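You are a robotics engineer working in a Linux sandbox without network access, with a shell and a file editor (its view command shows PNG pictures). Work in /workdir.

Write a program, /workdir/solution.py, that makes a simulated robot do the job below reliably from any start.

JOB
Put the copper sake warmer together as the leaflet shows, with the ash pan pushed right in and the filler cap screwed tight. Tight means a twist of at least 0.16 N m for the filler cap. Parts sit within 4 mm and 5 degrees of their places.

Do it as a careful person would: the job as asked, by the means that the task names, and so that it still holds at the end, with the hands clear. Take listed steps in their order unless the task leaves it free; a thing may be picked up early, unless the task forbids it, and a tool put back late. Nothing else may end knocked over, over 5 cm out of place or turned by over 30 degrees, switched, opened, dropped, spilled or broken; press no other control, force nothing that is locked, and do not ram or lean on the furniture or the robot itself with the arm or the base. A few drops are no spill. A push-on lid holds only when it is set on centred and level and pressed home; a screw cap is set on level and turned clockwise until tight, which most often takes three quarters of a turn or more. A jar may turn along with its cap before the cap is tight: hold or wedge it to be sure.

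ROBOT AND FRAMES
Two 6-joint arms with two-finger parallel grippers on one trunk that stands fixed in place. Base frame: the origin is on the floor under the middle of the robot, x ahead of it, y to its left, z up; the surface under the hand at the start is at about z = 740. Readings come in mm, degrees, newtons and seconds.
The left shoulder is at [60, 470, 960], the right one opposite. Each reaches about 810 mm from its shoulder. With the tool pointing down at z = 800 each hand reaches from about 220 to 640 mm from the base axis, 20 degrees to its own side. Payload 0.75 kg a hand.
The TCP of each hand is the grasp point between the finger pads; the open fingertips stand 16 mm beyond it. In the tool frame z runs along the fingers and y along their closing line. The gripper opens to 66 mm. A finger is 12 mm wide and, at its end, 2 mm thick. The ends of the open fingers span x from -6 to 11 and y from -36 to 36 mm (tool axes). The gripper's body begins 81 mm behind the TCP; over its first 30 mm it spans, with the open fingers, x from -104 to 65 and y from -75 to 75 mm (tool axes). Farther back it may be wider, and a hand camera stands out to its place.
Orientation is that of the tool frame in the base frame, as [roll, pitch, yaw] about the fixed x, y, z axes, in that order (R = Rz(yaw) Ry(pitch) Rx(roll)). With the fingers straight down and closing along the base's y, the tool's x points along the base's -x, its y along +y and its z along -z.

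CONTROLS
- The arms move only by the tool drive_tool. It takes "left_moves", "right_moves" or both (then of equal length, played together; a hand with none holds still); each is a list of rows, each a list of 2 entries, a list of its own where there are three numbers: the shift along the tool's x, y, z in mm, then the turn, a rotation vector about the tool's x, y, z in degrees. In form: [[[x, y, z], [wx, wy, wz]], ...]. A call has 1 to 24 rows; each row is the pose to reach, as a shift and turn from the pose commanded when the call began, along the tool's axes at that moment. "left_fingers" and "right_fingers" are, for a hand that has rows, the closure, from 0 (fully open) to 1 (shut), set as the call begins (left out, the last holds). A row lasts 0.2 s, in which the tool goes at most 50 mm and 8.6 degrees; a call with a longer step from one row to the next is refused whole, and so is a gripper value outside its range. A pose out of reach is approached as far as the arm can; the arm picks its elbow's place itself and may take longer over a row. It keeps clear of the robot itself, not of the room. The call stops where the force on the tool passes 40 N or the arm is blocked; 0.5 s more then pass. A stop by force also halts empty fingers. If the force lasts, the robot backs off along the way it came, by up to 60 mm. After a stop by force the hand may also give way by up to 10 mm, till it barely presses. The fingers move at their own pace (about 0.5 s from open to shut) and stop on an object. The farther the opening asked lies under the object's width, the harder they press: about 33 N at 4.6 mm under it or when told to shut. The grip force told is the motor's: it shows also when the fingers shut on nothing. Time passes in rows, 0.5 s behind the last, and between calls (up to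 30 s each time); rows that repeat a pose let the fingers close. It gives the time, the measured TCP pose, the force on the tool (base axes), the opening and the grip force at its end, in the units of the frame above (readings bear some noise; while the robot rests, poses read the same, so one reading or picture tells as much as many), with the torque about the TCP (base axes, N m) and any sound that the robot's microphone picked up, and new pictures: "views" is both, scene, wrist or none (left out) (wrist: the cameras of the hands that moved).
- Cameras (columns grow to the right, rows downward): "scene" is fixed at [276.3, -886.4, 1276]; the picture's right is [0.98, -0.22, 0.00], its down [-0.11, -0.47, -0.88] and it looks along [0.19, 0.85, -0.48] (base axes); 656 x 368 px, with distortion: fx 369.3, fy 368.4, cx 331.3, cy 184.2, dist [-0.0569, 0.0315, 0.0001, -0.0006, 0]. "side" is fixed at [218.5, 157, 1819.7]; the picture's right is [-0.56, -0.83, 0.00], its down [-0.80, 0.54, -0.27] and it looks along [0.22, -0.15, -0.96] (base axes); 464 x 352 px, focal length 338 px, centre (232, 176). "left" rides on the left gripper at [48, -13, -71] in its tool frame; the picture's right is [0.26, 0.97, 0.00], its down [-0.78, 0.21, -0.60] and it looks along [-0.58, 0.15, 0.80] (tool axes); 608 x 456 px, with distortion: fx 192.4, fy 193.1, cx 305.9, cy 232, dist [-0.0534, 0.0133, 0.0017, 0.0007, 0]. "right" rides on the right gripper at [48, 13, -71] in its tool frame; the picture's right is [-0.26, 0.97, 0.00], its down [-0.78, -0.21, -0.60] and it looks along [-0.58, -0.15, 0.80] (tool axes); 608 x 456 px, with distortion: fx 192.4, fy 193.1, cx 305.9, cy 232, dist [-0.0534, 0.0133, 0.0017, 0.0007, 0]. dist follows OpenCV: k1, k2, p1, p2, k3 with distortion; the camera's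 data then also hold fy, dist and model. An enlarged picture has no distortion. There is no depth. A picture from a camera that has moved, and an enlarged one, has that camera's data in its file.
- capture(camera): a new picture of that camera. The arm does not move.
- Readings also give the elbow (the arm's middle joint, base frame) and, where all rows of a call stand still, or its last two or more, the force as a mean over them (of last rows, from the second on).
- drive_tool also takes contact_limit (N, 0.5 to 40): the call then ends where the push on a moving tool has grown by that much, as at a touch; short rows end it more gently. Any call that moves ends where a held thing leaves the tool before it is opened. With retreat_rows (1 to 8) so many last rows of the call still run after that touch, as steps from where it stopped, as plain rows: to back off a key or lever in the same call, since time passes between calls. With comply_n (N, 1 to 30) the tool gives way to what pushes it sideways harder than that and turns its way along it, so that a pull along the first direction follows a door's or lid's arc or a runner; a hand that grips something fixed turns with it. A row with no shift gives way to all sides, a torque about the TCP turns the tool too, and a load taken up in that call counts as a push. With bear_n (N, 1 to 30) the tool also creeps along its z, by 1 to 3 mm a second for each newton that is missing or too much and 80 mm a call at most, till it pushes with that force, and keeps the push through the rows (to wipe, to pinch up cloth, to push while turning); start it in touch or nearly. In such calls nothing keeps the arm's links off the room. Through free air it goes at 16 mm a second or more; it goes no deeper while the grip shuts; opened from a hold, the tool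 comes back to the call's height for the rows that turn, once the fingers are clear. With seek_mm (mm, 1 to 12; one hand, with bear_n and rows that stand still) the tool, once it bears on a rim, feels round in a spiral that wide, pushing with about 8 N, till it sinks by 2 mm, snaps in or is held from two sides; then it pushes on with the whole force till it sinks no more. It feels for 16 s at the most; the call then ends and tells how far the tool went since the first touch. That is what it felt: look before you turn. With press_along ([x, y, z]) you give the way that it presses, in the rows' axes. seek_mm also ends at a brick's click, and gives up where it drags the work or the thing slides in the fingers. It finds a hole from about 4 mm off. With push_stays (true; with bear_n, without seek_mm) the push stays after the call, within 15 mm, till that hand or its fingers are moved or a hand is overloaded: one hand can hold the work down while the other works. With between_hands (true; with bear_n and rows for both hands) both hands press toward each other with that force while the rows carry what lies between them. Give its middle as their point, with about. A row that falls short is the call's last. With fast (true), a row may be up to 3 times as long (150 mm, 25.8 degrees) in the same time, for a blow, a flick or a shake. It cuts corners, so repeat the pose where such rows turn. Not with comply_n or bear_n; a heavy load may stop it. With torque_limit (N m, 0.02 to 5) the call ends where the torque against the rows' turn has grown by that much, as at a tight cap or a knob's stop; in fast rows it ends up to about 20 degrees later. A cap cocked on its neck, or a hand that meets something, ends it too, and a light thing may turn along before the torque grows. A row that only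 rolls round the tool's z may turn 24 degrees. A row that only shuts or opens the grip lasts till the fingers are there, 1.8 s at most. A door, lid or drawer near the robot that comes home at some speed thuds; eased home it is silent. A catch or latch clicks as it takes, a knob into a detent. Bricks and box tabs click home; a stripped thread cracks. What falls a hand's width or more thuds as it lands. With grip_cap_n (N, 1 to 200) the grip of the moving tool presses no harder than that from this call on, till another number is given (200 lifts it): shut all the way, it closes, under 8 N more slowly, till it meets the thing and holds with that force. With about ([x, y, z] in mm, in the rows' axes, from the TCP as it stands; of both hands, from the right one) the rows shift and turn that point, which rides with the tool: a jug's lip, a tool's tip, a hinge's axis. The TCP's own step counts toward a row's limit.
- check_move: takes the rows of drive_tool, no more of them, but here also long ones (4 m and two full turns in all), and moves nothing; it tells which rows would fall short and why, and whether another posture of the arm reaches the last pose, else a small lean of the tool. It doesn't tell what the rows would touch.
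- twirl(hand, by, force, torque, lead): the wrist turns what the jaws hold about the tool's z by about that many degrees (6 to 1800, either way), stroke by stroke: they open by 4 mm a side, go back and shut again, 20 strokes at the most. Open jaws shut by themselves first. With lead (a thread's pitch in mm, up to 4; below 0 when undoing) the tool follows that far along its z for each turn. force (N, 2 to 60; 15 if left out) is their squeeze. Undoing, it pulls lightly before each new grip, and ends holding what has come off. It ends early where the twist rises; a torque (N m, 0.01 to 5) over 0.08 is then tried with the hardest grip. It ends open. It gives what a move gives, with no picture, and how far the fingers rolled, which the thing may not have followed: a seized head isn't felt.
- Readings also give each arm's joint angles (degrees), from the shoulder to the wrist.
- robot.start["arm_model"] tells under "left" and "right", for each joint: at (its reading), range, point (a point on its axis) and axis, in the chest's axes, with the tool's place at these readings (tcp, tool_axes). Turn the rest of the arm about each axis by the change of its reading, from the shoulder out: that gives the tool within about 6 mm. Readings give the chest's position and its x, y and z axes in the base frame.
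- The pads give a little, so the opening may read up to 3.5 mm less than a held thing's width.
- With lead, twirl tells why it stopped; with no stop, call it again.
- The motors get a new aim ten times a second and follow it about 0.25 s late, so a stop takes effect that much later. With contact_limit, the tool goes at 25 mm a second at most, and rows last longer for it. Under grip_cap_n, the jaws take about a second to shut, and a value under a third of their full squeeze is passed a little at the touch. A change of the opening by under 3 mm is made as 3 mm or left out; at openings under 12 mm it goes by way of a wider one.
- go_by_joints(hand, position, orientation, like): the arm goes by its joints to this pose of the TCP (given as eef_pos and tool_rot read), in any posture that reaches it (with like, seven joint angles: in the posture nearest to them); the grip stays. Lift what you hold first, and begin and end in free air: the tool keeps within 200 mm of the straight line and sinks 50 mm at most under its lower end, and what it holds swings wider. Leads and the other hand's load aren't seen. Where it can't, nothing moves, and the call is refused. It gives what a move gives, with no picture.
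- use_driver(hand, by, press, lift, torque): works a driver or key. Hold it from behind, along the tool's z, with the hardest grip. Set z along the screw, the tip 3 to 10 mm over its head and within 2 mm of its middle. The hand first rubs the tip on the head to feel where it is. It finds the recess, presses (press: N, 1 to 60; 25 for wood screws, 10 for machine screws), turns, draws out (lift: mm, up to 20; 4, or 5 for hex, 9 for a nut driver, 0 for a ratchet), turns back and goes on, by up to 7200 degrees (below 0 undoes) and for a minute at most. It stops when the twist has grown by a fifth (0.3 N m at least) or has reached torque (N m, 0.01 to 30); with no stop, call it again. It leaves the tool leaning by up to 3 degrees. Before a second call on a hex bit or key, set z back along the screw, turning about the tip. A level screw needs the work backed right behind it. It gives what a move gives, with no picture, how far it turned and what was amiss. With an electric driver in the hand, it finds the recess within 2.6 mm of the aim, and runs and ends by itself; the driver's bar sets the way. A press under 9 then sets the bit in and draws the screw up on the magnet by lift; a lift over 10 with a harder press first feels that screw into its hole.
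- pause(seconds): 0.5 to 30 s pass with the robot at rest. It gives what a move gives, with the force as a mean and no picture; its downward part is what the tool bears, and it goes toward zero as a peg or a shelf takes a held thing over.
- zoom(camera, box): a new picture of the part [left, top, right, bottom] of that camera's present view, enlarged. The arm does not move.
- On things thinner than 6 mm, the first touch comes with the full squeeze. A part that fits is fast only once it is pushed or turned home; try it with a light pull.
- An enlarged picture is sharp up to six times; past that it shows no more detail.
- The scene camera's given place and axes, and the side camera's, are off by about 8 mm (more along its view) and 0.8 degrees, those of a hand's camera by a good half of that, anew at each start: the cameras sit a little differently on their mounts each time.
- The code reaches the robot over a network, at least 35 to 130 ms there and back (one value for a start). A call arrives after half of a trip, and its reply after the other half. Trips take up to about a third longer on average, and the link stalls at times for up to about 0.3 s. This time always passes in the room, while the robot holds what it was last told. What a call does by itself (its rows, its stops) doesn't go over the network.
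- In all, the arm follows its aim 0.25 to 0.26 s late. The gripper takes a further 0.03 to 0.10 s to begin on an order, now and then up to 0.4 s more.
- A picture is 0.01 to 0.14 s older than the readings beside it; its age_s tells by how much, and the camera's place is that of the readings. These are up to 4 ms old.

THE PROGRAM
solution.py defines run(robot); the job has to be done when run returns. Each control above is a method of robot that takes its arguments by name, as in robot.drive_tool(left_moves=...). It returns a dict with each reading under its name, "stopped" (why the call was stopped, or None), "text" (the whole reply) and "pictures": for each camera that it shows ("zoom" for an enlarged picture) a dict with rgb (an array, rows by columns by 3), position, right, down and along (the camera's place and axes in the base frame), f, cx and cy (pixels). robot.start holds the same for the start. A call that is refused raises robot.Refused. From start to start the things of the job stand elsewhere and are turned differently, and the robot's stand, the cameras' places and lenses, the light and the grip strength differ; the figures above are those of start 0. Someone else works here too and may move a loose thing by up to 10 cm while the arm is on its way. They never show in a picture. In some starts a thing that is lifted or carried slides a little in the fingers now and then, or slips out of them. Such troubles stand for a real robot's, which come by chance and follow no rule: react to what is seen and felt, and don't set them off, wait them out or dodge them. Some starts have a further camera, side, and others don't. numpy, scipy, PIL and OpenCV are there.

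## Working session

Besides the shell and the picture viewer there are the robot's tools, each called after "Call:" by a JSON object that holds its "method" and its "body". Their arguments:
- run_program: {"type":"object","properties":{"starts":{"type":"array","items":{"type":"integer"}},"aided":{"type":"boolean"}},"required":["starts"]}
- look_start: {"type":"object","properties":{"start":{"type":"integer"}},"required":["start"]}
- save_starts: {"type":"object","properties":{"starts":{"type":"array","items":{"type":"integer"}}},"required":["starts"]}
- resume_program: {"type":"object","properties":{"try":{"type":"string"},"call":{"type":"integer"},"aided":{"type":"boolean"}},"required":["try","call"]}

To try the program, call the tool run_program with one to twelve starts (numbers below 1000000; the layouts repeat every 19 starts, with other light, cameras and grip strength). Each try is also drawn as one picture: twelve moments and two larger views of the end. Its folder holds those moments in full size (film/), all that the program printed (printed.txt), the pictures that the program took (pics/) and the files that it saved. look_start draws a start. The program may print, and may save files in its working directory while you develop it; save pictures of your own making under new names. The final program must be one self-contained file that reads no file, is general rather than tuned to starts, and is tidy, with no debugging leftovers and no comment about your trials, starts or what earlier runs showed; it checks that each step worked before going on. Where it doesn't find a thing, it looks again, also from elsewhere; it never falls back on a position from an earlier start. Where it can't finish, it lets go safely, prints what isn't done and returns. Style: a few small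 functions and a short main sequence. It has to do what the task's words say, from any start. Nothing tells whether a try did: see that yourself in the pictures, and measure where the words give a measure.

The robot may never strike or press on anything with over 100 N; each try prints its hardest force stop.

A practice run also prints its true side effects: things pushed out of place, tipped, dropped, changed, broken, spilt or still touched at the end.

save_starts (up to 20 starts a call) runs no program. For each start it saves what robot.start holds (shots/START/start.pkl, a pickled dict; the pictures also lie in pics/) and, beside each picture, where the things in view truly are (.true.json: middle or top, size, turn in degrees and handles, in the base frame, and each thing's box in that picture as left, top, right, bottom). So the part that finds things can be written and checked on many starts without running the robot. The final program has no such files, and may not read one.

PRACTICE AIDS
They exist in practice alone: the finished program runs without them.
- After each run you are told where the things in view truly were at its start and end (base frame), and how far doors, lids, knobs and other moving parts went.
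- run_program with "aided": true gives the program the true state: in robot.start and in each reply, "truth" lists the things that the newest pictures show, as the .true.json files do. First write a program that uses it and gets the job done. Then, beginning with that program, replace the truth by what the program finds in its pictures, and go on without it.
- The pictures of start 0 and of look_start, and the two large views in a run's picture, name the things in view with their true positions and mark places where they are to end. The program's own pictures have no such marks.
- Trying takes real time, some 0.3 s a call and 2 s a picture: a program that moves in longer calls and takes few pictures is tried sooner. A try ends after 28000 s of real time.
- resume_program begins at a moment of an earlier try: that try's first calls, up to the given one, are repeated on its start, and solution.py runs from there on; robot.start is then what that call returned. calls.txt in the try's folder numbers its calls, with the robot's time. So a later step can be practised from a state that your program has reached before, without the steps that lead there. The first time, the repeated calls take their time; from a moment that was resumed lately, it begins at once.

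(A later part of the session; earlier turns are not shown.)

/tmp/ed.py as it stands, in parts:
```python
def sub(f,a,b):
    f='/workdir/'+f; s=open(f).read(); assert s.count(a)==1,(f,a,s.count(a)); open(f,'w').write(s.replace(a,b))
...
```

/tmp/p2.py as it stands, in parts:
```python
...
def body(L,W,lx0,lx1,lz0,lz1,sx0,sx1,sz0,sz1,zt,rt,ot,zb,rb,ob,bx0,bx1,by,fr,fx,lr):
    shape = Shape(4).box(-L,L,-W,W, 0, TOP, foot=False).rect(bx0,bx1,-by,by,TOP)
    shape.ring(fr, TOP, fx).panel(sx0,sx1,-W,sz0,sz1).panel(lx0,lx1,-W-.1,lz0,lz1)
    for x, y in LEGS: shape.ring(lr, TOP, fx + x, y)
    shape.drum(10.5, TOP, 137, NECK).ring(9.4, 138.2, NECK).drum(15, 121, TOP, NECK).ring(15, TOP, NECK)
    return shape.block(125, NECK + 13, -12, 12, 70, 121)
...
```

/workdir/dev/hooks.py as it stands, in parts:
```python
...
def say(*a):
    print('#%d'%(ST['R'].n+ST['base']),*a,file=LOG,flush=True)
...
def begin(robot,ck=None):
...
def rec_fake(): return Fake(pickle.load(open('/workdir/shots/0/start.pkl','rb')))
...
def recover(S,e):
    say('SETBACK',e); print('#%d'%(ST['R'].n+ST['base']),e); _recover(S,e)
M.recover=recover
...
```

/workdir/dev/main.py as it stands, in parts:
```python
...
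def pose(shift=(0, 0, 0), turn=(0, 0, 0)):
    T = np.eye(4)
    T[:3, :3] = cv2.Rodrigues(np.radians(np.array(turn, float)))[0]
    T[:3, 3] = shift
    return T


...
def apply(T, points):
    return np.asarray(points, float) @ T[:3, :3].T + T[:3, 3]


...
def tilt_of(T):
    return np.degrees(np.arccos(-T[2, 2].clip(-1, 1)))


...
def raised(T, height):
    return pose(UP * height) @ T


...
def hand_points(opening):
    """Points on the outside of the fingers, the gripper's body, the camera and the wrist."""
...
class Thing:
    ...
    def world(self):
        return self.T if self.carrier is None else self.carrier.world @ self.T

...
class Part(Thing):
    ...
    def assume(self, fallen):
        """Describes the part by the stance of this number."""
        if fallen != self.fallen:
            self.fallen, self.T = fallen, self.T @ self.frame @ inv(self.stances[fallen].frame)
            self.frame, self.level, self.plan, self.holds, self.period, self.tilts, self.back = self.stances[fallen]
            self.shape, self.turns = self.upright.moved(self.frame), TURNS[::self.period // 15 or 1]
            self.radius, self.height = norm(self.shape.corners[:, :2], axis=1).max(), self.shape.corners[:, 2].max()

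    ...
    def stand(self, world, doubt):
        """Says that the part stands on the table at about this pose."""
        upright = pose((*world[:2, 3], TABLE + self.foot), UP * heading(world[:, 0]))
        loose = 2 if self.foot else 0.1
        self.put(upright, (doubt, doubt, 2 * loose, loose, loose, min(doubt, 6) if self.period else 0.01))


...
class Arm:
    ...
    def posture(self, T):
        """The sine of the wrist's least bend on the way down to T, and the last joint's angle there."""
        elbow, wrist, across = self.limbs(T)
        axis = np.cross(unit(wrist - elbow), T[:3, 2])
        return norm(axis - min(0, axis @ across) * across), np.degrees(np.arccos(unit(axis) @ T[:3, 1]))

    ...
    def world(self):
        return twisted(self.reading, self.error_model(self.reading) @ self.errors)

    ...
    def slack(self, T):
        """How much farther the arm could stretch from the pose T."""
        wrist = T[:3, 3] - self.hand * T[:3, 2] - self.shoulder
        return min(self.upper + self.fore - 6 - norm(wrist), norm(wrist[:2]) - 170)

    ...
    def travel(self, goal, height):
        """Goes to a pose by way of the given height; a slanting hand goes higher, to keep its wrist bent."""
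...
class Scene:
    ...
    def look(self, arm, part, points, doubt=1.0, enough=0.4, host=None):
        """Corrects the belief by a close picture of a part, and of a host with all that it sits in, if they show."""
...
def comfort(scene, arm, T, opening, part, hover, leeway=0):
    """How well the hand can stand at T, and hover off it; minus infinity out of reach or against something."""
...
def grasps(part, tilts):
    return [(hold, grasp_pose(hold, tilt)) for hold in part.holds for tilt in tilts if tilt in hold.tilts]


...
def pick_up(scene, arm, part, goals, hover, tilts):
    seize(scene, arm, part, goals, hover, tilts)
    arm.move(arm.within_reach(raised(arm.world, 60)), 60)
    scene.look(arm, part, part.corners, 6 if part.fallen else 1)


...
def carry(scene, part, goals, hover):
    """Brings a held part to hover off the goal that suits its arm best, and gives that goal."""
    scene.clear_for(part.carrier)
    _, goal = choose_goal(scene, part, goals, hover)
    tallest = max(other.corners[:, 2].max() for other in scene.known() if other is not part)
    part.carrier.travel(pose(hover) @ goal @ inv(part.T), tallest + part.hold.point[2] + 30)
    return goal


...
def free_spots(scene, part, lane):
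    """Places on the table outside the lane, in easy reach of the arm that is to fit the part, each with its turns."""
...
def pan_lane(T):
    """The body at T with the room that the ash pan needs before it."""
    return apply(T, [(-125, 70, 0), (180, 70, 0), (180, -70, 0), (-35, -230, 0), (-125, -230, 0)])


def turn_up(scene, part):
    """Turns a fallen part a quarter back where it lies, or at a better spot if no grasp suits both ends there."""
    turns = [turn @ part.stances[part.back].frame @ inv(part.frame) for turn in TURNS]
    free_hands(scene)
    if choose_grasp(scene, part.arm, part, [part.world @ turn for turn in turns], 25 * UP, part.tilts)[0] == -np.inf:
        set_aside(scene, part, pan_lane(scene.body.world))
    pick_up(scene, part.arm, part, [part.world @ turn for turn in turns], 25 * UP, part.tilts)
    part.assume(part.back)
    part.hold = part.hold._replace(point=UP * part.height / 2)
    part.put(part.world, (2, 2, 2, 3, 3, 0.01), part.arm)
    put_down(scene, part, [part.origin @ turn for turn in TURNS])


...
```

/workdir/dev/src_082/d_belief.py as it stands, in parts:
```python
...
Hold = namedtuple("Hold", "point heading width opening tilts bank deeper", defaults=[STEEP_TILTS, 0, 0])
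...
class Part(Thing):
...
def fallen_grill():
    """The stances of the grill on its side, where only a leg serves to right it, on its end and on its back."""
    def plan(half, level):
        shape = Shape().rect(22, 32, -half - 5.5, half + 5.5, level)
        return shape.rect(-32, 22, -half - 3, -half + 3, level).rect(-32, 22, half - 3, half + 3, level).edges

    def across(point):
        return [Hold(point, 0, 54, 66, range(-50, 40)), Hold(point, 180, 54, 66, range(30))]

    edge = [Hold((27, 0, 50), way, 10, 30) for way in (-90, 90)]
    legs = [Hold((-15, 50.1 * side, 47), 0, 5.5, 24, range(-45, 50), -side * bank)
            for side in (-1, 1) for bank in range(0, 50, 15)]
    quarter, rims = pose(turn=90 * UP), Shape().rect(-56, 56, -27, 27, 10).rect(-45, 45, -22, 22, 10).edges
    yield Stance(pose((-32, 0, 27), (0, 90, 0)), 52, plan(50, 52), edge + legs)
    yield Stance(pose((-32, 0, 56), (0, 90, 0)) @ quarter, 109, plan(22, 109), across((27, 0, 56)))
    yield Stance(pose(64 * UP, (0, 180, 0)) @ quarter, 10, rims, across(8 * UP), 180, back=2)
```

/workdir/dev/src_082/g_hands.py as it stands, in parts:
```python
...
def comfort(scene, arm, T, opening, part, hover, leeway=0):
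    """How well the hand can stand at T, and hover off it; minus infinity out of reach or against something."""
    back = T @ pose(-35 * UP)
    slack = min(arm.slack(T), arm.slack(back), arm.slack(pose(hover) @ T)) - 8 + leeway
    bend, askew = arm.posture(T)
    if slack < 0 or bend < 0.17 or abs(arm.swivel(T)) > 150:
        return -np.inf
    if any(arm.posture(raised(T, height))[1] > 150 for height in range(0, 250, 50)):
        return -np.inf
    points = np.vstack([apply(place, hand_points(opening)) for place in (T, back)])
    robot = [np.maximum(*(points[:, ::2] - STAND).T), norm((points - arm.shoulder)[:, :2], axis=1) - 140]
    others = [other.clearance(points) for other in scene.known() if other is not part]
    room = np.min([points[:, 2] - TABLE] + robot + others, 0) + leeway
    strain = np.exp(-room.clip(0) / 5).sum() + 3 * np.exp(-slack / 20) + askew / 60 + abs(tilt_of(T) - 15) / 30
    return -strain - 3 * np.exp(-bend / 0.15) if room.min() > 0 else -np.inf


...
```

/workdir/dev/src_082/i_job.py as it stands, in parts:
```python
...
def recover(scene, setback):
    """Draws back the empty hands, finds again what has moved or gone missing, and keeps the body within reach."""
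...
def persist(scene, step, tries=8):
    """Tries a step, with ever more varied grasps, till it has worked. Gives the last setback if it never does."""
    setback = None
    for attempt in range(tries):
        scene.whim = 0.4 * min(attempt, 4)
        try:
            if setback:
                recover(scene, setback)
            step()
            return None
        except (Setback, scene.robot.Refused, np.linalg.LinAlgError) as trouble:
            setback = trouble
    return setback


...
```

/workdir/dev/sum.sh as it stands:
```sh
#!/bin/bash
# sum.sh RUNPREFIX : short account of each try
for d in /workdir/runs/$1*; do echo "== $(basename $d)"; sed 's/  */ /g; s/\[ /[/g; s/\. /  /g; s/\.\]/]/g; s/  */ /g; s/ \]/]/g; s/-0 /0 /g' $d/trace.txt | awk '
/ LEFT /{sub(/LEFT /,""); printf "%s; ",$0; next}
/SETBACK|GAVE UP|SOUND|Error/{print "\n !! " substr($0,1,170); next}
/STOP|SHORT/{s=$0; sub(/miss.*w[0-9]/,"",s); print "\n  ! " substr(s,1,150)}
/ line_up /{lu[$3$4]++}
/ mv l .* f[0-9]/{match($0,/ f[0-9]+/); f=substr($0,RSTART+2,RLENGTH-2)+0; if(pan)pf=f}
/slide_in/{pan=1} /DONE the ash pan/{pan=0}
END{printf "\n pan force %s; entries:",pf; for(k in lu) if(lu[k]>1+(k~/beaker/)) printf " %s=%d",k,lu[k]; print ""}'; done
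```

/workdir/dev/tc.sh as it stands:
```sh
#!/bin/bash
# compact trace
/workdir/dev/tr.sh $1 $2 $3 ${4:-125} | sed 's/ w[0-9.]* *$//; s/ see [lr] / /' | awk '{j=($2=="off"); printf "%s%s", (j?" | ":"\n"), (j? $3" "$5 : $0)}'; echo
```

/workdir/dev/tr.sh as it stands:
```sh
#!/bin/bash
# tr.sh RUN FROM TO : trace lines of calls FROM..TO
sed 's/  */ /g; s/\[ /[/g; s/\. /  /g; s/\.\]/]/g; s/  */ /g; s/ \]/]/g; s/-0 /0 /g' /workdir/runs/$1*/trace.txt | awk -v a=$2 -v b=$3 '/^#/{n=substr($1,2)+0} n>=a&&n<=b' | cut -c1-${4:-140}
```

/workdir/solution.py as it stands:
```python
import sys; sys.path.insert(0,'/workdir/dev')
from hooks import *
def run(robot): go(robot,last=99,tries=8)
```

```bash
cd /workdir; dev/tc.sh 083_start81 128 150 150; dev/tc.sh 083_start81 205 233 150; dev/tc.sh 074_start70 120 152 150
```

```text
#128 grip 50 -> 50.0
#129 mv r [-9 -2 44] miss [-0.8 -1 2.5 -0.1 -0.1 -0.2] F [8 3 -6]
#130 filler cap 0.79 n134 [-1 -0.7 0.2 0 0.1 -0]
#130 take right body tilt45 hd90
#131 grip 30 -> 29.7
#132 mv r [0 0 183] miss [0 -0.5 -1.4 -0.1 0 -0.3] F [1 0 -6]
#133 mv r [239 324 1] miss [1.3 0 -10 -1.2 0.7 0.1] F [-16 -15 -4]
#134 mv r [-1 0 -59] miss [0.7 0.9 -0.6 0.2 -0.2 0] F [1 2 4]
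#135 body 0.65 n333 [0.6 0.8 0 0 0.2 0]
#136 mv r [2 -2 -38] miss [-0.6 0.5 -0.4 -0.2 0.1 -0.1] F [2 2 5]
#137 body 0.74 n103 [-0.1 0.4 0.4 0.1 0 -0.1]
#138 mv r [25 10 -25] miss [-0.8 -0.7 -1.3 0.2 0.2 -0.1] F [-17 -14 2]
#139 grip 0 -> 8.4
#140 mv r [-118 -15 -0] miss [106.1 10.5 0.6 -0.1 -0.5 21.5] F [1 0 1] w8.4 f10 STOP at 40 N (the readings are from after the stop); the commanded pos
#141 mv r [-111 -13 -0] miss [5.1 -6.6 -1.3 0.8 -0.8 -2.2] F [15 7 -10] w8.8 f10 
#142 mv r [-116 -7 1] miss [-2.8 3.3 -0.5 1.4 -1.9 -1.6] F [14 14 -11] w9.8 f10 
#143 mv r [0 0 0] miss [-0.4 -0.3 -0.1 0.9 -1.1 -0.8] F [4 10 -0]
#144 grip 30 -> 29.7
#145 mv r [-23 10 34] miss [0.5 0 -3.4 -1.6 0.2 1.4] F [1 1 -6]
#146 mv r [0 0 121] miss [-0.9 -1.1 -1.6 0.1 0 -0.1] F [2 1 -6]
#147 mv r [10 93 10] miss [-0.6 0.7 -0.6 0.1 -0.2 -0.2] F [-11 -17 -6]
#148 body 0.73 n574 [5.6 21.3 -0.5 -0.2 -0.1 -8]
#148 DONE the body
#148 CHECKPOINT 2
#148 slide_in
#149 mv r [-40 -247 15] miss [-0.6 -1.1 3.1 0.4 0 0.4] F [7 8 2]
#150 mv r [-40 -245 12] miss [-0.2 -0.3 -2.6 0.9 0.1 0.1] F [8 0 2]
#150 take left ash pan tilt25 hd90

#205 ash pan 0.83 n94 [0.1 -0.3 -0.5 -0.7 0.2 -0.2] | 3.1 87.9
#206 mv l [11 -7 1] miss [0.6 1.2 -2.8 -1.2 0.5 0.6] F [-22 20 5] w15.4 f11 
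#207 fingers 0.48 n116 [0 0 0 0 0 -0]
#207 body 0.85 n123 [0 0.1 0 0 0 0]
#208 ash pan 0.85 n86 [-0.1 -0.1 0 -0.1 0.1 0.1] | 2.6 74.2
#209 mv l [11 -7 2] miss [-0.5 1.5 -3.8 -0.9 0.2 0.4] F [-24 21 5] w15.4 f11 
#210 body 0.86 n123 [0 0 0 0 0 -0]
#211 ash pan 0.82 n85 [-0.2 0 0.3 0.3 0.3 0.2] | 2.0 61.9
#212 mv l [11 -7 3] miss [0.8 0.9 -3.6 -0.9 0.1 0.2] F [-24 20 4] w15.4 f12 
#213 fingers 0.46 n116 [0 0 0 0 0 -0]
#213 body 0.86 n123 [0 0 0 0 0 -0]
#214 ash pan 0.84 n85 [-0.1 -0.1 0.1 0.1 0.2 0] | 2.3 48.0
#215 mv l [11 -7 3] miss [1.5 0.9 -3.1 -1.1 -0.1 0.1] F [-27 22 6] w15.4 f12 
#216 fingers 0.50 n116 [0 0 0 0 0 -0]
#216 body 0.85 n123 [0 0 0 0 0 0]
#217 ash pan 0.84 n85 [0 -0.3 0 -0.3 0.3 -0.2] | 2.8 33.9
#218 mv l [10 -7 2] miss [3.4 -0.2 -2.3 -1.1 -0.2 0.2] F [-23 21 5] w15.4 f12 
#219 fingers 0.48 n116 [0 0 0 0 0 -0]
#219 body 0.83 n123 [0 -0.1 0 0 0 -0]
#220 ash pan 0.85 n87 [0 -0.4 -0.2 -0.6 0 -0.1] | 3.1 17.7
#221 mv l [3 -3 1] miss [2.5 0.3 -2.3 -1 -0.1 0.2] F [-25 21 4] w15.4 f11 
#222 fingers 0.48 n116 [0 0 0 0 0 -0]
#222 body 0.84 n123 [0 0 0 0 0 0]
#223 ash pan 0.83 n87 [0 -0.2 -0.1 -0.3 -0.1 -0] | 2.0 10.7
#224 mv l [3 -3 1] miss [2.1 0.4 -2 -0.9 -0.1 0] F [-25 21 6] w15.4 f11 
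#225 body 0.83 n123 [0.1 0 0 0 0 -0]
#226 ash pan 0.85 n87 [-0.1 0 0.1 0.1 -0.1 0.1] | 2.4 3.8
#227 mv l [2 -2 1] miss [-0.2 1.1 -1.8 -0.5 0 0.3] F [2 -3 5] w15.4 f10 STOP at 40 N (the readings are from after the stop); the commanded pose is now
#228 body 0.83 n123 [0.3 -0.6 0.1 0 0 0.1]
#229 ash pan 0.77 n84 [0 -0.4 -0.9 -0.8 -0.2 -0.1] | 0.4 -0.1
#229 leave ash pan body
#230 mv l [0 0 0] miss [-0.3 1 -0.6 0 0 -0] F [0 0 4]
#231 grip 34 -> 34.3
#232 mv l [-13 8 42] miss [-0.8 1 -3 0.3 0.1 0.3] F [10 -8 -6]
#233 body 0.79 n19 [0 -0.1 0.5 0 0 0]
#233 ash pan 0.69 n145 [0 0.2 -1.2 0.6 0.1 -0.3] | 0.3 0.5
#233 LEFT ash pan [-0.1 -0.2 -1 0.6 0.2 -0.1]

#120 body 0.82 n345 [-1.3 -0.4 0.8 0 0.3 0.1]
#121 mv l [5 -2 -28] miss [1.5 -0.1 9.6 -0.2 -0.2 0.2] F [-18 10 -0]
#122 body 0.80 n176 [-0.4 -0.2 0.2 0 0.1 0.1]
#123 mv l [0 1 -10] miss [3.4 -0.7 1.9 -0.3 -0.6 0.1] F [-16 8 0]
#124 body 0.80 n178 [-0.7 0 0.5 0 0.1 0.1]
#125 mv l [-2 2 -2] miss [0.9 0.5 -1.7 0.1 -0.2 -0.2] F [21 -12 -4]
#126 body 0.85 n177 [0.4 -0.4 0 0 0 -0]
#127 mv l [-3 -22 -27] miss [1.5 -1.2 1.6 0.1 -0.5 -0.4] F [-17 11 2]
#128 mv l [-1 1 -2] miss [-0.6 -0.5 -1.2 0.1 0.2 -0] F [22 -14 -4]
#129 grip 0 -> 7.9
#130 mv l [-75 -25 0] miss [65.7 25.3 -0.1 0.3 -0.4 1.4] F [-19 11 -1] w7.9 f10 STOP at 40 N (the readings are from after the stop); the commanded pos
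#131 mv l [-142 -53 -0] miss [93.9 42.6 0.1 0.8 -2.1 1.5] F [-19 11 -0] w8.2 f10 STOP ped in row 11 (left hand): the arm was blocked; the commanded po
#132 mv l [0 0 0] miss [0 0 0 0.1 0 -0] F [-18 11 0]
#133 grip 30 -> 30.2
#134 mv l [4 21 37] miss [11.7 6.9 -3.9 -0.1 0 2.1] F [14 -10 -4]
#135 mv l [0 0 86] miss [-1.1 0.9 0.3 -0.1 0.1 0.2] F [1 -1 -7]
#136 mv l [-5 25 40] miss [1.3 0.1 2 0.4 -0.1 -0.2] F [-15 14 -7]
#137 body 0.82 n629 [-4.3 0.2 0 0 0 -0.3]
#137 set_aside grill
#137 take left body tilt25 hd0
#138 grip 30 -> 30.2
#139 mv l [-8 -38 -42] miss [-0.1 -0.3 -3.6 0.3 0.2 0.5] F [-17 12 -5]
#140 mv l [0 0 -47] miss [-1.3 0.9 -5 0.2 0.6 -0.5] F [6 -4 5]
#141 body 0.71 n336 [-0.2 -0.8 0.3 -0.2 0.2 0.1]
#142 mv l [2 -2 -35] miss [2.8 -0.7 0.7 -0.3 0 0.5] F [3 -1 5]
#143 body 0.71 n187 [-0.6 0 0.4 0.1 0.1 0.1]
#144 mv l [-5 -11 -30] miss [-1.1 0.7 -0.9 0 0.1 0.2] F [2 -2 4]
#145 grip 0 -> 7.9
#146 mv l [-43 -22 2] miss [15.8 13.2 -1.9 1.3 -1.5 -1.3] F [26 -5 -9] w8.2 f10 
#147 mv l [-60 -36 2] miss [32.1 23.3 -2 1.3 -2.4 -1.2] F [-6 2 -3] w8.2 f10 STOP pped in row 8 (left hand): the arm was blocked; the commanded pose i
#148 mv l [0 0 0] miss [0 0 0 -0.1 0 0] F [-9 8 -3]
#149 grip 30 -> 30.1
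#150 mv l [3 14 42] miss [3.6 1.8 -0.9 0.2 0.1 0.6] F [4 -3 -6]
#151 mv l [0 0 80] miss [0.6 0.2 -0.9 0.1 0.2 -0.3] F [2 -1 -7]
#152 mv l [4 41 41] miss [1.9 1.1 1.8 -0.2 -0.2 0.3] F [-7 9 -4]
```

```bash
cd /workdir/dev; cat ed.py; cat > _e.py <<'E'
from ed import *
sub("""    scene.look(arm, part, part.corners, 6 if part.fallen else 1)
""","""    if not part.fallen:
        scene.look(arm, part, part.corners)
""")
sub("""    part.carrier.travel(pose(hover) @ goal @ inv(part.T), tallest + part.hold.point[2] + 30)
""","""    room = 90 if part.fallen else 30  # a fallen part may swing down in the fingers
    part.carrier.travel(pose(hover) @ goal @ inv(part.T), tallest + part.hold.point[2] + room)
""")
sub("""    part.put(part.world, (2, 2, 2, 3, 3, 0.01), part.arm)
""","""    part.put(part.world, (4, 4, 4, 6, 6, 0.01), part.arm)
""")
E
python3 _e.py; cd ..; diff -r src dev/src_082; cat dev/fall.sh; for r in 050 051 053 063 073 074; do dev/sum.sh $r | grep -o "pan force [0-9]*" | awk '{printf "%s ",$3}'; done
```

```text
def sub(f,a,b):
    f='/workdir/'+f; s=open(f).read(); assert s.count(a)==1,(f,a,s.count(a)); open(f,'w').write(s.replace(a,b))
def redef(f,name,new):
    """replace a top-level def"""
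    import re
    f='/workdir/'+f; s=open(f).read(); m=re.search(r'^def %s\(.*?(?=^\n\n(?:def |class |# -|[A-Z_]+ =)|\Z)'%name,s,re.S|re.M); assert m,name
    tail='\n\n' if m.end()==len(s) else ''
    open(f,'w').write(s[:m.start()]+new.strip('\n')+'\n'+tail+s[m.end():])
#!/bin/bash
# fall.sh RUN STEP PARTINDEX "yaws"
D=$(ls -d /workdir/runs/$1*|head -1); grep -h "CHECKPOINT $2\$" $D/trace.txt
printf "import sys; sys.path.insert(0,'/workdir/dev')\nfrom hooks import *\ndef run(robot): go_fallen(robot,'$D/ck_$2.pkl',$2,$3,[$4])\n" > /workdir/solution.py
8 11 9 12 9 5  9 6 6 9 12 9 7 7 12 8 12 9 7 10 11 6 6 9 8 8 11 6 8 8 9 3 10 6 6 10 10 11 8 12 11 9 5 6 9 10 7 7 9 5 6 7 9 Traceback (most recent call last):
  File "/workdir/dev/_e.py", line 2, in <module>
    sub("""    scene.look(arm, part, part.corners, 6 if part.fallen else 1)
    ~~~^^^^^^^^^^^^^^^^^^^^^^^^^^^^^^^^^^^^^^^^^^^^^^^^^^^^^^^^^^^^^^^^^^^^
    ""","""    if not part.fallen:
    ^^^^^^^^^^^^^^^^^^^^^^^^^^^^^^
            scene.look(arm, part, part.corners)
            ^^^^^^^^^^^^^^^^^^^^^^^^^^^^^^^^^^^
    """)
    ^^^^
TypeError: sub() missing 1 required positional argument: 'b'
```

```bash
cd /workdir/dev; sed -i 's|^sub("""|sub("src/g_hands.py","""|' _e.py; cat >> _e.py <<'E'
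sub("src/i_job.py","""            if setback:
                recover(scene, setback)
""","""            if setback:
                print(f"Trying again, as {setback}.")
                recover(scene, setback)
""")
sub("dev/hooks.py","""say('SETBACK',e); print('#%d'%(ST['R'].n+ST['base']),e); _recover""","""say('SETBACK',e); _recover""")
E
python3 _e.py; cd ..; diff -r dev/src_082 src; printf "import sys; sys.path.insert(0,'/workdir/dev')\nfrom hooks import *\ndef run(robot): go_falls(robot,'/workdir/runs/074_start71/ck_5.pkl',{5:(3,[90,270,0,180])})\n" > solution.py; grep -h "CHECKPOINT [357]\$" runs/074_start71/trace.txt runs/074_start72/trace.txt
```

```text
diff -r dev/src_082/g_hands.py src/g_hands.py
100c100,101
<     scene.look(arm, part, part.corners, 6 if part.fallen else 1)
---
>     if not part.fallen:
>         scene.look(arm, part, part.corners)
114c115,116
<     part.carrier.travel(pose(hover) @ goal @ inv(part.T), tallest + part.hold.point[2] + 30)
---
>     room = 90 if part.fallen else 30  # a fallen part may swing down in the fingers
>     part.carrier.travel(pose(hover) @ goal @ inv(part.T), tallest + part.hold.point[2] + room)
180c182
<     part.put(part.world, (2, 2, 2, 3, 3, 0.01), part.arm)
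---
>     part.put(part.world, (4, 4, 4, 6, 6, 0.01), part.arm)
diff -r dev/src_082/i_job.py src/i_job.py
258a259
>                 print(f"Trying again, as {setback}.")
#212 CHECKPOINT 3
#307 CHECKPOINT 5
#372 CHECKPOINT 7
#230 CHECKPOINT 3
#289 CHECKPOINT 5
#349 CHECKPOINT 7
```

Call:
{"method": "resume_program", "body": {"try": "074_start71", "call": 307}}

```text
start 71: the program ran to its end; ended at 692 s after 100 calls; force stops 0; side effects: none; picture: runs/084_start71/film.png
truly, at the start (base frame, mm): copper warmer body middle [628.0, -80.0, 809.0], turned -77.0 degrees; ash pan middle [478.0, 185.0, 755.0], turned -71.0 degrees; iron fire pot middle [554.0, 313.0, 778.0], turned -72.0 degrees; charcoal briquette middle [327.0, 233.0, 763.0], turned -59.0 degrees; snack grill middle [690.0, 204.0, 772.0], turned 18.0 degrees; bath cover middle [423.0, -345.0, 757.0], turned -89.0 degrees; tin beaker middle [554.0, -303.0, 798.0], turned -82.0 degrees; beaker lid middle [377.0, -33.0, 754.0], turned -75.0 degrees; tin beaker middle [699.0, -417.0, 798.0], turned -123.0 degrees; beaker lid middle [397.0, -132.0, 754.0], turned -68.0 degrees; sake thermometer middle [629.0, 354.0, 786.0], turned -90.0 degrees; filler cap middle [450.0, -5.0, 749.0], turned -107.0 degrees
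truly, at the end (base frame, mm): 
laid grill [650. 206. 760.] 90
Trying again, as the grill is not where it was.
found 3 [650. 305. 740.] 4
Trying again, as the grill is out of reach.
found 3 [650. 305. 740.] 4
Trying again, as the grill is out of reach.
found 3 [650. 305. 740.] 4
Trying again, as the grill is out of reach.
found 3 [650. 306. 740.] 4
stood the grill is out of reach [650. 306. 740.]
```

```bash
cd /workdir/dev; cat > _t.py <<'E'
import os; os.chdir('/tmp')
import sys; sys.path.insert(0,'/workdir/dev')
from hooks import *
S=begin(rec_fake(),'/workdir/runs/074_start71/ck_5.pkl')
g=S.grill; g.assume(3); g.stand(pose((650,305,740),4*UP),2)
for p in S.parts: print(p.name,p.world[:3,3].round(), getattr(p.carrier,'name',None))
for arm in S.arms:
  for hold,G in M.grasps(g,range(-50,70,5)):
    for k,t in enumerate(g.turns):
        T=g.world@t@G
        back=T@pose(-35*UP); pts=apply(T,hand_points(66))
        sl=min(arm.slack(T),arm.slack(back),arm.slack(raised(T,45)))-8
        if sl>-15: print(arm.name,hold.heading,k,round(tilt_of(T)),'dir',T[:2,2].round(1),'slack %.0f'%sl,'low %.1f'%(pts[:,2].min()-740),np.round(arm.posture(T),2),'%.1f'%M.comfort(S,arm,T,66,g,45*UP))
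E
python3 _t.py
```

```text
Traceback (most recent call last):
  File "/workdir/dev/_t.py", line 4, in <module>
    S=begin(rec_fake(),'/workdir/runs/074_start71/ck_5.pkl')
  File "/workdir/dev/hooks.py", line 77, in begin
    R=ST['R']=rec.Recorder(robot)
              ~~~~~~~~~~~~^^^^^^^
  File "/workdir/dev/rec.py", line 4, in __init__
    def __init__(s,robot): s.robot=robot; s.start=robot.start; s.Refused=robot.Refused; s.n=0; s.file=open('log.pkl','wb'); s.put(('start',{},robot.start))
                                                                         ^^^^^^^^^^^^^
AttributeError: 'Fake' object has no attribute 'Refused'
```

```bash
cd /workdir/dev; sed -i 's|^S=begin(rec_fake(),|F=rec_fake(); F.Refused=KeyError; F.start={}\nS=begin(F,|' _t.py; python3 _t.py | tail -40
```

```text
body [474.   2. 740.] None
bath cover [ 425. -344.  740.] None
ash pan [470.  88. 752.] body
grill [650. 305. 740.] None
fire pot [511.  64. 806.] body
beaker [ 556. -302.  740.] None
beaker [ 701. -416.  740.] None
beaker lid [ 258. -101.  740.] None
beaker lid [ 340. -218.  740.] None
briquette [510.  64. 852.] fire pot
thermometer [630. 357. 745.] None
filler cap [ 280. -178.  740.] None
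left 0 1 50 dir [0.8 0.1] slack 123 low -8.7 [ 0.34 54.69] -inf
left 0 1 45 dir [0.7 0. ] slack 114 low 0.8 [ 0.31 77.28] -inf
left 0 1 40 dir [0.6 0. ] slack 103 low 0.8 [  0.32 103.18] -inf
left 0 1 35 dir [0.6 0. ] slack 91 low 0.9 [  0.38 123.82] -inf
left 0 1 30 dir [0.5 0. ] slack 78 low 1.1 [  0.48 137.21] -inf
left 0 1 25 dir [0.4 0. ] slack 63 low 1.3 [  0.59 145.66] -inf
left 0 1 20 dir [0.3 0. ] slack 48 low 1.5 [  0.69 151.17] -inf
left 0 1 15 dir [0.3 0. ] slack 31 low 1.8 [  0.79 154.9 ] -inf
left 0 1 10 dir [0.2 0. ] slack 14 low 2.2 [  0.88 157.49] -inf
left 0 1 5 dir [0.1 0. ] slack -3 low 2.6 [  0.96 159.27] -inf
left 0 0 5 dir [0.1 0. ] slack -7 low 2.6 [ 0.97 20.52] -inf
left 0 0 10 dir [0.2 0. ] slack 10 low 2.2 [ 0.89 22.24] -inf
left 0 0 15 dir [0.3 0. ] slack 27 low 1.9 [ 0.81 24.75] -inf
left 0 0 20 dir [0.3 0. ] slack 44 low 1.7 [ 0.71 28.36] -inf
left 0 0 25 dir [0.4 0. ] slack 60 low 1.4 [ 0.6  33.67] -inf
left 0 0 30 dir [0.5 0. ] slack 75 low 1.3 [ 0.49 41.78] -inf
left 0 0 35 dir [0.6 0. ] slack 88 low 1.2 [ 0.39 54.59] -inf
left 180 1 5 dir [0.1 0. ] slack -7 low 2.6 [ 0.97 20.52] -inf
left 180 1 10 dir [0.2 0. ] slack 10 low 2.2 [ 0.89 22.24] -inf
left 180 1 15 dir [0.3 0. ] slack 27 low 1.9 [ 0.81 24.75] -inf
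left 180 1 20 dir [0.3 0. ] slack 44 low 1.7 [ 0.71 28.36] -inf
left 180 1 25 dir [0.4 0. ] slack 60 low 1.4 [ 0.6  33.67] -inf
```

```bash
cd /workdir/dev; cat > _e.py <<'E'
from ed import *
sub("src/d_belief.py","""    quarter, rims =""","""    feet = [Hold((-50.1, y, 52), way, 5.5, 24, TILTS) for y in (-22, 22) for way in range(0, 360, 45)]
    quarter, rims =""")
sub("src/d_belief.py","""rims, across(8 * UP), 180, back=2)""","""rims, across(8 * UP) + feet, 180, back=2)""")
E
python3 _e.py
```

```text
(no output)
```

Call:
{"method": "resume_program", "body": {"try": "074_start71", "call": 307}}

```text
start 71: the program ran to its end; ended at 690 s after 100 calls; force stops 0; side effects: none; picture: runs/085_start71/film.png
truly, at the start (base frame, mm): copper warmer body middle [628.0, -80.0, 809.0], turned -77.0 degrees; ash pan middle [478.0, 185.0, 755.0], turned -71.0 degrees; iron fire pot middle [554.0, 313.0, 778.0], turned -72.0 degrees; charcoal briquette middle [327.0, 233.0, 763.0], turned -59.0 degrees; snack grill middle [690.0, 204.0, 772.0], turned 18.0 degrees; bath cover middle [423.0, -345.0, 757.0], turned -89.0 degrees; tin beaker middle [554.0, -303.0, 798.0], turned -82.0 degrees; beaker lid middle [377.0, -33.0, 754.0], turned -75.0 degrees; tin beaker middle [699.0, -417.0, 798.0], turned -123.0 degrees; beaker lid middle [397.0, -132.0, 754.0], turned -68.0 degrees; sake thermometer middle [629.0, 354.0, 786.0], turned -90.0 degrees; filler cap middle [450.0, -5.0, 749.0], turned -107.0 degrees
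truly, at the end (base frame, mm): 
laid grill [650. 206. 760.] 90
Trying again, as the grill is not where it was.
found 3 [649. 302. 740.] -1
Trying again, as the grill is out of reach.
found 3 [649. 302. 740.] -1
Trying again, as the grill is out of reach.
found 3 [649. 302. 740.] -1
Trying again, as the grill is out of reach.
found 3 [649. 302. 740.] -1
stood the grill is out of reach [649. 302. 740.]
```

```bash
cd /workdir/dev; cat > _t.py <<'E'
import os; os.chdir('/tmp')
import sys; sys.path.insert(0,'/workdir/dev')
from hooks import *
F=rec_fake(); F.Refused=KeyError; F.start={}
S=begin(F,'/workdir/runs/074_start71/ck_5.pkl')
g=S.grill; g.assume(3); g.stand(pose((649,302,740),-1*UP),2)
ok=[(round(M.comfort(S,S.left,g.world@t@G,h.opening,g,45*UP),1),h.width,h.heading,round(tilt_of(G))) for h,G in M.grasps(g,STEEP_TILTS) for t in g.turns]
print('here',sorted(ok)[::-1][:5])
print('spots',[gs[0][:2,3] for gs in M.free_spots(S,g,M.pan_lane(S.body.world))][:8])
for spot in ((450,400),(500,300),(400,450)):
    r=[(round(M.comfort(S,S.left,pose((*spot,740))@T@G,h.opening,g,45*UP,lee),1),round(tilt_of(G))) for lee in (0,) for T in TURNS for h,G in M.grasps(g,g.tilts)]
    r8=[round(M.comfort(S,S.left,pose((*spot,740))@T@G,h.opening,g,45*UP,-8),1) for T in TURNS for h,G in M.grasps(g,g.tilts)]
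    print(spot,sorted(r)[::-1][:3],max(r8))
E
python3 _t.py
```

```text
here [(np.float64(-0.6), 5.5, 0, 15), (np.float64(-0.7), 5.5, 0, 20), (np.float64(-0.8), 5.5, 315, 15), (np.float64(-0.8), 5.5, 0, 10), (np.float64(-1.0), 5.5, 315, 20)]
spots []
(450, 400) [(np.float64(-5.9), 25), (np.float64(-6.0), 25), (np.float64(-6.0), 25)] -inf
(500, 300) [(np.float64(-6.6), 25), (np.float64(-6.7), 25), (np.float64(-6.8), 25)] -inf
(400, 450) [(np.float64(-5.6), 25), (np.float64(-5.7), 25), (np.float64(-5.8), 25)] -inf
```

```bash
cd /workdir/dev; cat > _e.py <<'E'
from ed import *
sub("src/g_hands.py","""    room = np.min([points[:, 2] - TABLE] + robot + others, 0) + leeway
""","""    room = np.minimum(points[:, 2] - TABLE + max(leeway, 0), np.min(robot + others, 0) + leeway)
""")
E
python3 _e.py; python3 _t.py
```

```text
here [(np.float64(-0.6), 5.5, 0, 15), (np.float64(-0.7), 5.5, 0, 20), (np.float64(-0.8), 5.5, 315, 15), (np.float64(-0.8), 5.5, 0, 10), (np.float64(-1.0), 5.5, 315, 20)]
spots [array([540., 340.]), array([540., 260.]), array([520., 300.]), array([560., 400.]), array([520., 380.]), array([500., 340.]), array([500., 260.]), array([480., 300.])]
(450, 400) [(np.float64(-5.9), 25), (np.float64(-6.0), 25), (np.float64(-6.0), 25)] -5.9
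(500, 300) [(np.float64(-6.6), 25), (np.float64(-6.7), 25), (np.float64(-6.8), 25)] -6.9
(400, 450) [(np.float64(-5.6), 25), (np.float64(-5.7), 25), (np.float64(-5.8), 25)] -5.6
```

Call:
{"method": "resume_program", "body": {"try": "074_start71", "call": 307}}

```text
start 71: the program ran to its end; ended at 571 s after 62 calls; force stops 0; side effects: none; picture: runs/086_start71/film.png
truly, at the start (base frame, mm): copper warmer body middle [628.0, -80.0, 809.0], turned -77.0 degrees; ash pan middle [478.0, 185.0, 755.0], turned -71.0 degrees; iron fire pot middle [554.0, 313.0, 778.0], turned -72.0 degrees; charcoal briquette middle [327.0, 233.0, 763.0], turned -59.0 degrees; snack grill middle [690.0, 204.0, 772.0], turned 18.0 degrees; bath cover middle [423.0, -345.0, 757.0], turned -89.0 degrees; tin beaker middle [554.0, -303.0, 798.0], turned -82.0 degrees; beaker lid middle [377.0, -33.0, 754.0], turned -75.0 degrees; tin beaker middle [699.0, -417.0, 798.0], turned -123.0 degrees; beaker lid middle [397.0, -132.0, 754.0], turned -68.0 degrees; sake thermometer middle [629.0, 354.0, 786.0], turned -90.0 degrees; filler cap middle [450.0, -5.0, 749.0], turned -107.0 degrees
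truly, at the end (base frame, mm): copper warmer body middle [459.0, -23.0, 809.0], turned -121.0 degrees; ash pan middle [472.0, 85.0, 768.0], turned -121.0 degrees; iron fire pot middle [509.0, 63.0, 844.0], turned -102.0 degrees; charcoal briquette middle [509.0, 63.0, 875.0], turned -59.0 degrees; snack grill middle [661.0, 246.0, 772.0], turned 46.0 degrees; bath cover middle [423.0, -345.0, 757.0], turned -89.0 degrees; tin beaker middle [554.0, -303.0, 798.0], turned -82.0 degrees; beaker lid middle [257.0, -102.0, 754.0], turned -15.0 degrees; tin beaker middle [699.0, -417.0, 798.0], turned -123.0 degrees; beaker lid middle [338.0, -219.0, 754.0], turned -67.0 degrees; sake thermometer middle [629.0, 354.0, 786.0], turned -90.0 degrees; filler cap middle [279.0, -179.0, 749.0], turned -62.0 degrees; sake warmer leaflet middle [861.0, -60.0, 873.0], turned -88.0 degrees
laid grill [650. 206. 760.] 90
Trying again, as the grill is not where it was.
found 1 [658. 244. 740.] 91
stood None [659. 248. 740.]
FAILED Missing('the grill is out of reach')
```

```bash
cd /workdir; grep -n "SETBACK" runs/085_start71/trace.txt | head -2; wc -l runs/085_start71/calls.txt; head -2 runs/085_start71/calls.txt; C=$(grep -m1 SETBACK runs/085_start71/trace.txt | grep -o '^#[0-9]*' | tr -d '#'); printf "import sys; sys.path.insert(0,'/workdir/dev')\nfrom hooks import *\ndef run(robot): go_missing(robot,'/workdir/runs/074_start71/ck_5.pkl',$C,3,5,5,8)\n" > solution.py; cat solution.py
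```

```text
26:#330 SETBACK the grill is not where it was
37:#353 SETBACK the grill is out of reach
407 runs/085_start71/calls.txt
1 3.6 s drive_tool
2 6.2 s drive_tool
import sys; sys.path.insert(0,'/workdir/dev')
from hooks import *
def run(robot): go_missing(robot,'/workdir/runs/074_start71/ck_5.pkl',330,3,5,5,8)
```

Call:
{"method": "resume_program", "body": {"try": "085_start71", "call": 330}}

```text
start 71: the program ran to its end; ended at 713 s after 128 calls; force stops 0; side effects: none; picture: runs/087_start71/film.png
truly, at the start (base frame, mm): copper warmer body middle [628.0, -80.0, 809.0], turned -77.0 degrees; ash pan middle [478.0, 185.0, 755.0], turned -71.0 degrees; iron fire pot middle [554.0, 313.0, 778.0], turned -72.0 degrees; charcoal briquette middle [327.0, 233.0, 763.0], turned -59.0 degrees; snack grill middle [690.0, 204.0, 772.0], turned 18.0 degrees; bath cover middle [423.0, -345.0, 757.0], turned -89.0 degrees; tin beaker middle [554.0, -303.0, 798.0], turned -82.0 degrees; beaker lid middle [377.0, -33.0, 754.0], turned -75.0 degrees; tin beaker middle [699.0, -417.0, 798.0], turned -123.0 degrees; beaker lid middle [397.0, -132.0, 754.0], turned -68.0 degrees; sake thermometer middle [629.0, 354.0, 786.0], turned -90.0 degrees; filler cap middle [450.0, -5.0, 749.0], turned -107.0 degrees
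truly, at the end (base frame, mm): copper warmer body middle [459.0, -23.0, 809.0], turned -121.0 degrees; ash pan middle [472.0, 85.0, 768.0], turned -121.0 degrees; iron fire pot middle [509.0, 63.0, 844.0], turned -102.0 degrees; charcoal briquette middle [509.0, 63.0, 875.0], turned -59.0 degrees; snack grill middle [510.0, 63.0, 882.0], turned 59.0 degrees; bath cover middle [423.0, -345.0, 757.0], turned -89.0 degrees; tin beaker middle [554.0, -303.0, 798.0], turned -82.0 degrees; beaker lid middle [257.0, -102.0, 754.0], turned -15.0 degrees; tin beaker middle [699.0, -417.0, 798.0], turned -123.0 degrees; beaker lid middle [338.0, -219.0, 754.0], turned -67.0 degrees; sake thermometer middle [629.0, 354.0, 786.0], turned -90.0 degrees; filler cap middle [279.0, -179.0, 749.0], turned -62.0 degrees
```

View /workdir/runs/087_start71/film.png

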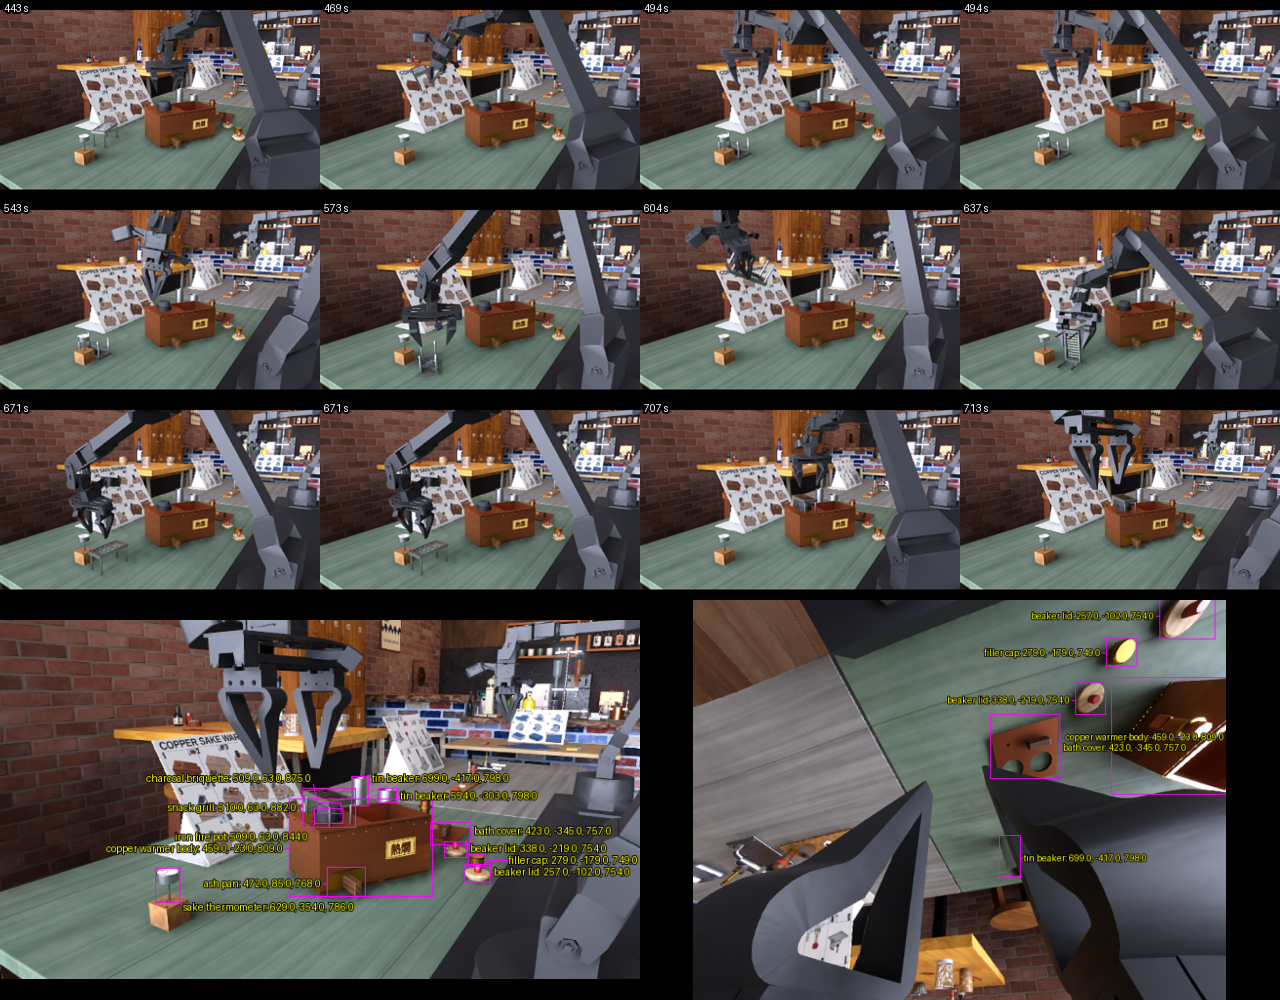

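```bash
cd /workdir; grep -E "take|set_aside|turn_up|LEFT|SOUND|STOP" runs/087_start71/trace.txt | cut -c1-120; python3 - <<'E'
import sys; sys.path.insert(0,'/workdir/dev')
import os; os.chdir('/tmp')
from hooks import *
print([(i,p.name) for i,p in enumerate(Scene(rec_fake()).parts)])
E
printf "import sys; sys.path.insert(0,'/workdir/dev')\nfrom hooks import *\ndef run(robot): go_falls(robot,'/workdir/runs/074_start72/ck_3.pkl',{3:(4,[180]),4:(9,[150]),5:(3,[180]),7:(5,[170])})\n" > solution.py
```

```text
#353 turn_up grill
#353 set_aside grill
#353 take left grill tilt15 hd0
#371 take left grill tilt40 hd-180
#395 turn_up grill
#395 take left grill tilt25 hd0
#415 take left grill tilt15 hd-90
#455 LEFT grill [-0.4 -0.6  0.3 -0.2  0.2 -0.1]
[(0, 'body'), (1, 'bath cover'), (2, 'ash pan'), (3, 'grill'), (4, 'fire pot'), (5, 'beaker'), (6, 'beaker'), (7, 'beaker lid'), (8, 'beaker lid'), (9, 'briquette'), (10, 'thermometer'), (11, 'filler cap')]
```

Call:
{"method": "resume_program", "body": {"try": "074_start72", "call": 230}}

```text
start 72: the program ran to its end; ended at 580 s after 120 calls; force stops 0; side effects: none; picture: runs/088_start72/film.png
truly, at the start (base frame, mm): copper warmer body middle [580.0, -50.0, 809.0], turned -97.0 degrees; ash pan middle [397.0, 162.0, 755.0], turned -85.0 degrees; iron fire pot middle [545.0, 327.0, 778.0], turned -95.0 degrees; charcoal briquette middle [397.0, 256.0, 763.0], turned -96.0 degrees; snack grill middle [684.0, 188.0, 772.0], turned 5.0 degrees; bath cover middle [470.0, -400.0, 757.0], turned -52.0 degrees; tin beaker middle [716.0, -278.0, 798.0], turned -123.0 degrees; beaker lid middle [405.0, -149.0, 754.0], turned -116.0 degrees; tin beaker middle [647.0, -396.0, 798.0], turned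 -113.0 degrees; beaker lid middle [481.0, -255.0, 754.0], turned -78.0 degrees; sake thermometer middle [629.0, 354.0, 786.0], turned -90.0 degrees; filler cap middle [400.0, -59.0, 749.0], turned -88.0 degrees
truly, at the end (base frame, mm): copper warmer body middle [456.0, -5.0, 809.0], turned -121.0 degrees; ash pan middle [469.0, 103.0, 768.0], turned -121.0 degrees; iron fire pot middle [507.0, 79.0, 844.0], turned 139.0 degrees; charcoal briquette middle [395.0, 253.0, 763.0], turned -96.0 degrees; snack grill middle [542.0, 242.0, 772.0], turned 75.0 degrees; bath cover middle [470.0, -400.0, 757.0], turned -52.0 degrees; tin beaker middle [716.0, -278.0, 798.0], turned -123.0 degrees; beaker lid middle [403.0, -237.0, 754.0], turned -131.0 degrees; tin beaker middle [647.0, -396.0, 798.0], turned -113.0 degrees; beaker lid middle [481.0, -255.0, 754.0], turned -78.0 degrees; sake thermometer middle [629.0, 354.0, 786.0], turned -90.0 degrees; filler cap middle [263.0, -99.0, 749.0], turned -13.0 degrees; sake warmer leaflet middle [868.0, 36.0, 873.0], turned -95.0 degrees
laid fire pot [506. 328. 764.] 180
Trying again, as the fire pot is not where it was.
found 1 [446. 301. 740.] -177
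stood None [484. 336. 740.]
3 None
FAILED Missing('the briquette is out of reach')
```

```bash
cd /workdir; printf "import sys; sys.path.insert(0,'/workdir/dev')\nfrom hooks import *\ndef run(robot): go_falls(robot,'/workdir/runs/074_start72/ck_5.pkl',{5:(3,[180,120]),7:(5,[170])})\n" > solution.py
```

```text
(no output)
```

Call:
{"method": "resume_program", "body": {"try": "074_start72", "call": 289}}

```text
start 72: the program ran to its end; ended at 722 s after 133 calls; force stops 0; side effects: kd grill is still touched; picture: runs/089_start72/film.png
truly, at the start (base frame, mm): copper warmer body middle [580.0, -50.0, 809.0], turned -97.0 degrees; ash pan middle [397.0, 162.0, 755.0], turned -85.0 degrees; iron fire pot middle [545.0, 327.0, 778.0], turned -95.0 degrees; charcoal briquette middle [397.0, 256.0, 763.0], turned -96.0 degrees; snack grill middle [684.0, 188.0, 772.0], turned 5.0 degrees; bath cover middle [470.0, -400.0, 757.0], turned -52.0 degrees; tin beaker middle [716.0, -278.0, 798.0], turned -123.0 degrees; beaker lid middle [405.0, -149.0, 754.0], turned -116.0 degrees; tin beaker middle [647.0, -396.0, 798.0], turned -113.0 degrees; beaker lid middle [481.0, -255.0, 754.0], turned -78.0 degrees; sake thermometer middle [629.0, 354.0, 786.0], turned -90.0 degrees; filler cap middle [400.0, -59.0, 749.0], turned -88.0 degrees
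truly, at the end (base frame, mm): copper warmer body middle [456.0, -5.0, 809.0], turned -121.0 degrees; ash pan middle [469.0, 103.0, 768.0], turned -121.0 degrees; iron fire pot middle [506.0, 80.0, 844.0], turned -123.0 degrees; charcoal briquette middle [507.0, 80.0, 875.0], turned -112.0 degrees; snack grill middle [232.0, 510.0, 1106.0], turned 66.0 degrees; bath cover middle [470.0, -400.0, 757.0], turned -52.0 degrees; tin beaker middle [716.0, -278.0, 798.0], turned -123.0 degrees; beaker lid middle [403.0, -237.0, 754.0], turned -131.0 degrees; tin beaker middle [647.0, -396.0, 798.0], turned -113.0 degrees; beaker lid middle [481.0, -255.0, 754.0], turned -78.0 degrees; sake thermometer middle [629.0, 354.0, 786.0], turned -90.0 degrees; filler cap middle [263.0, -99.0, 749.0], turned -13.0 degrees
laid grill [542. 242. 760.] 180
Trying again, as the grill is not where it was.
found 3 [481. 249. 740.] 77
Trying again, as the grill is not where it was.
found 2 [475. 256. 740.] 15
Trying again, as the left arm does not get through.
found 0 [ 240.  473. 1021.] 90
stood None [ 240.  473. 1021.]
FAILED Setback('the left arm does not get through')
```

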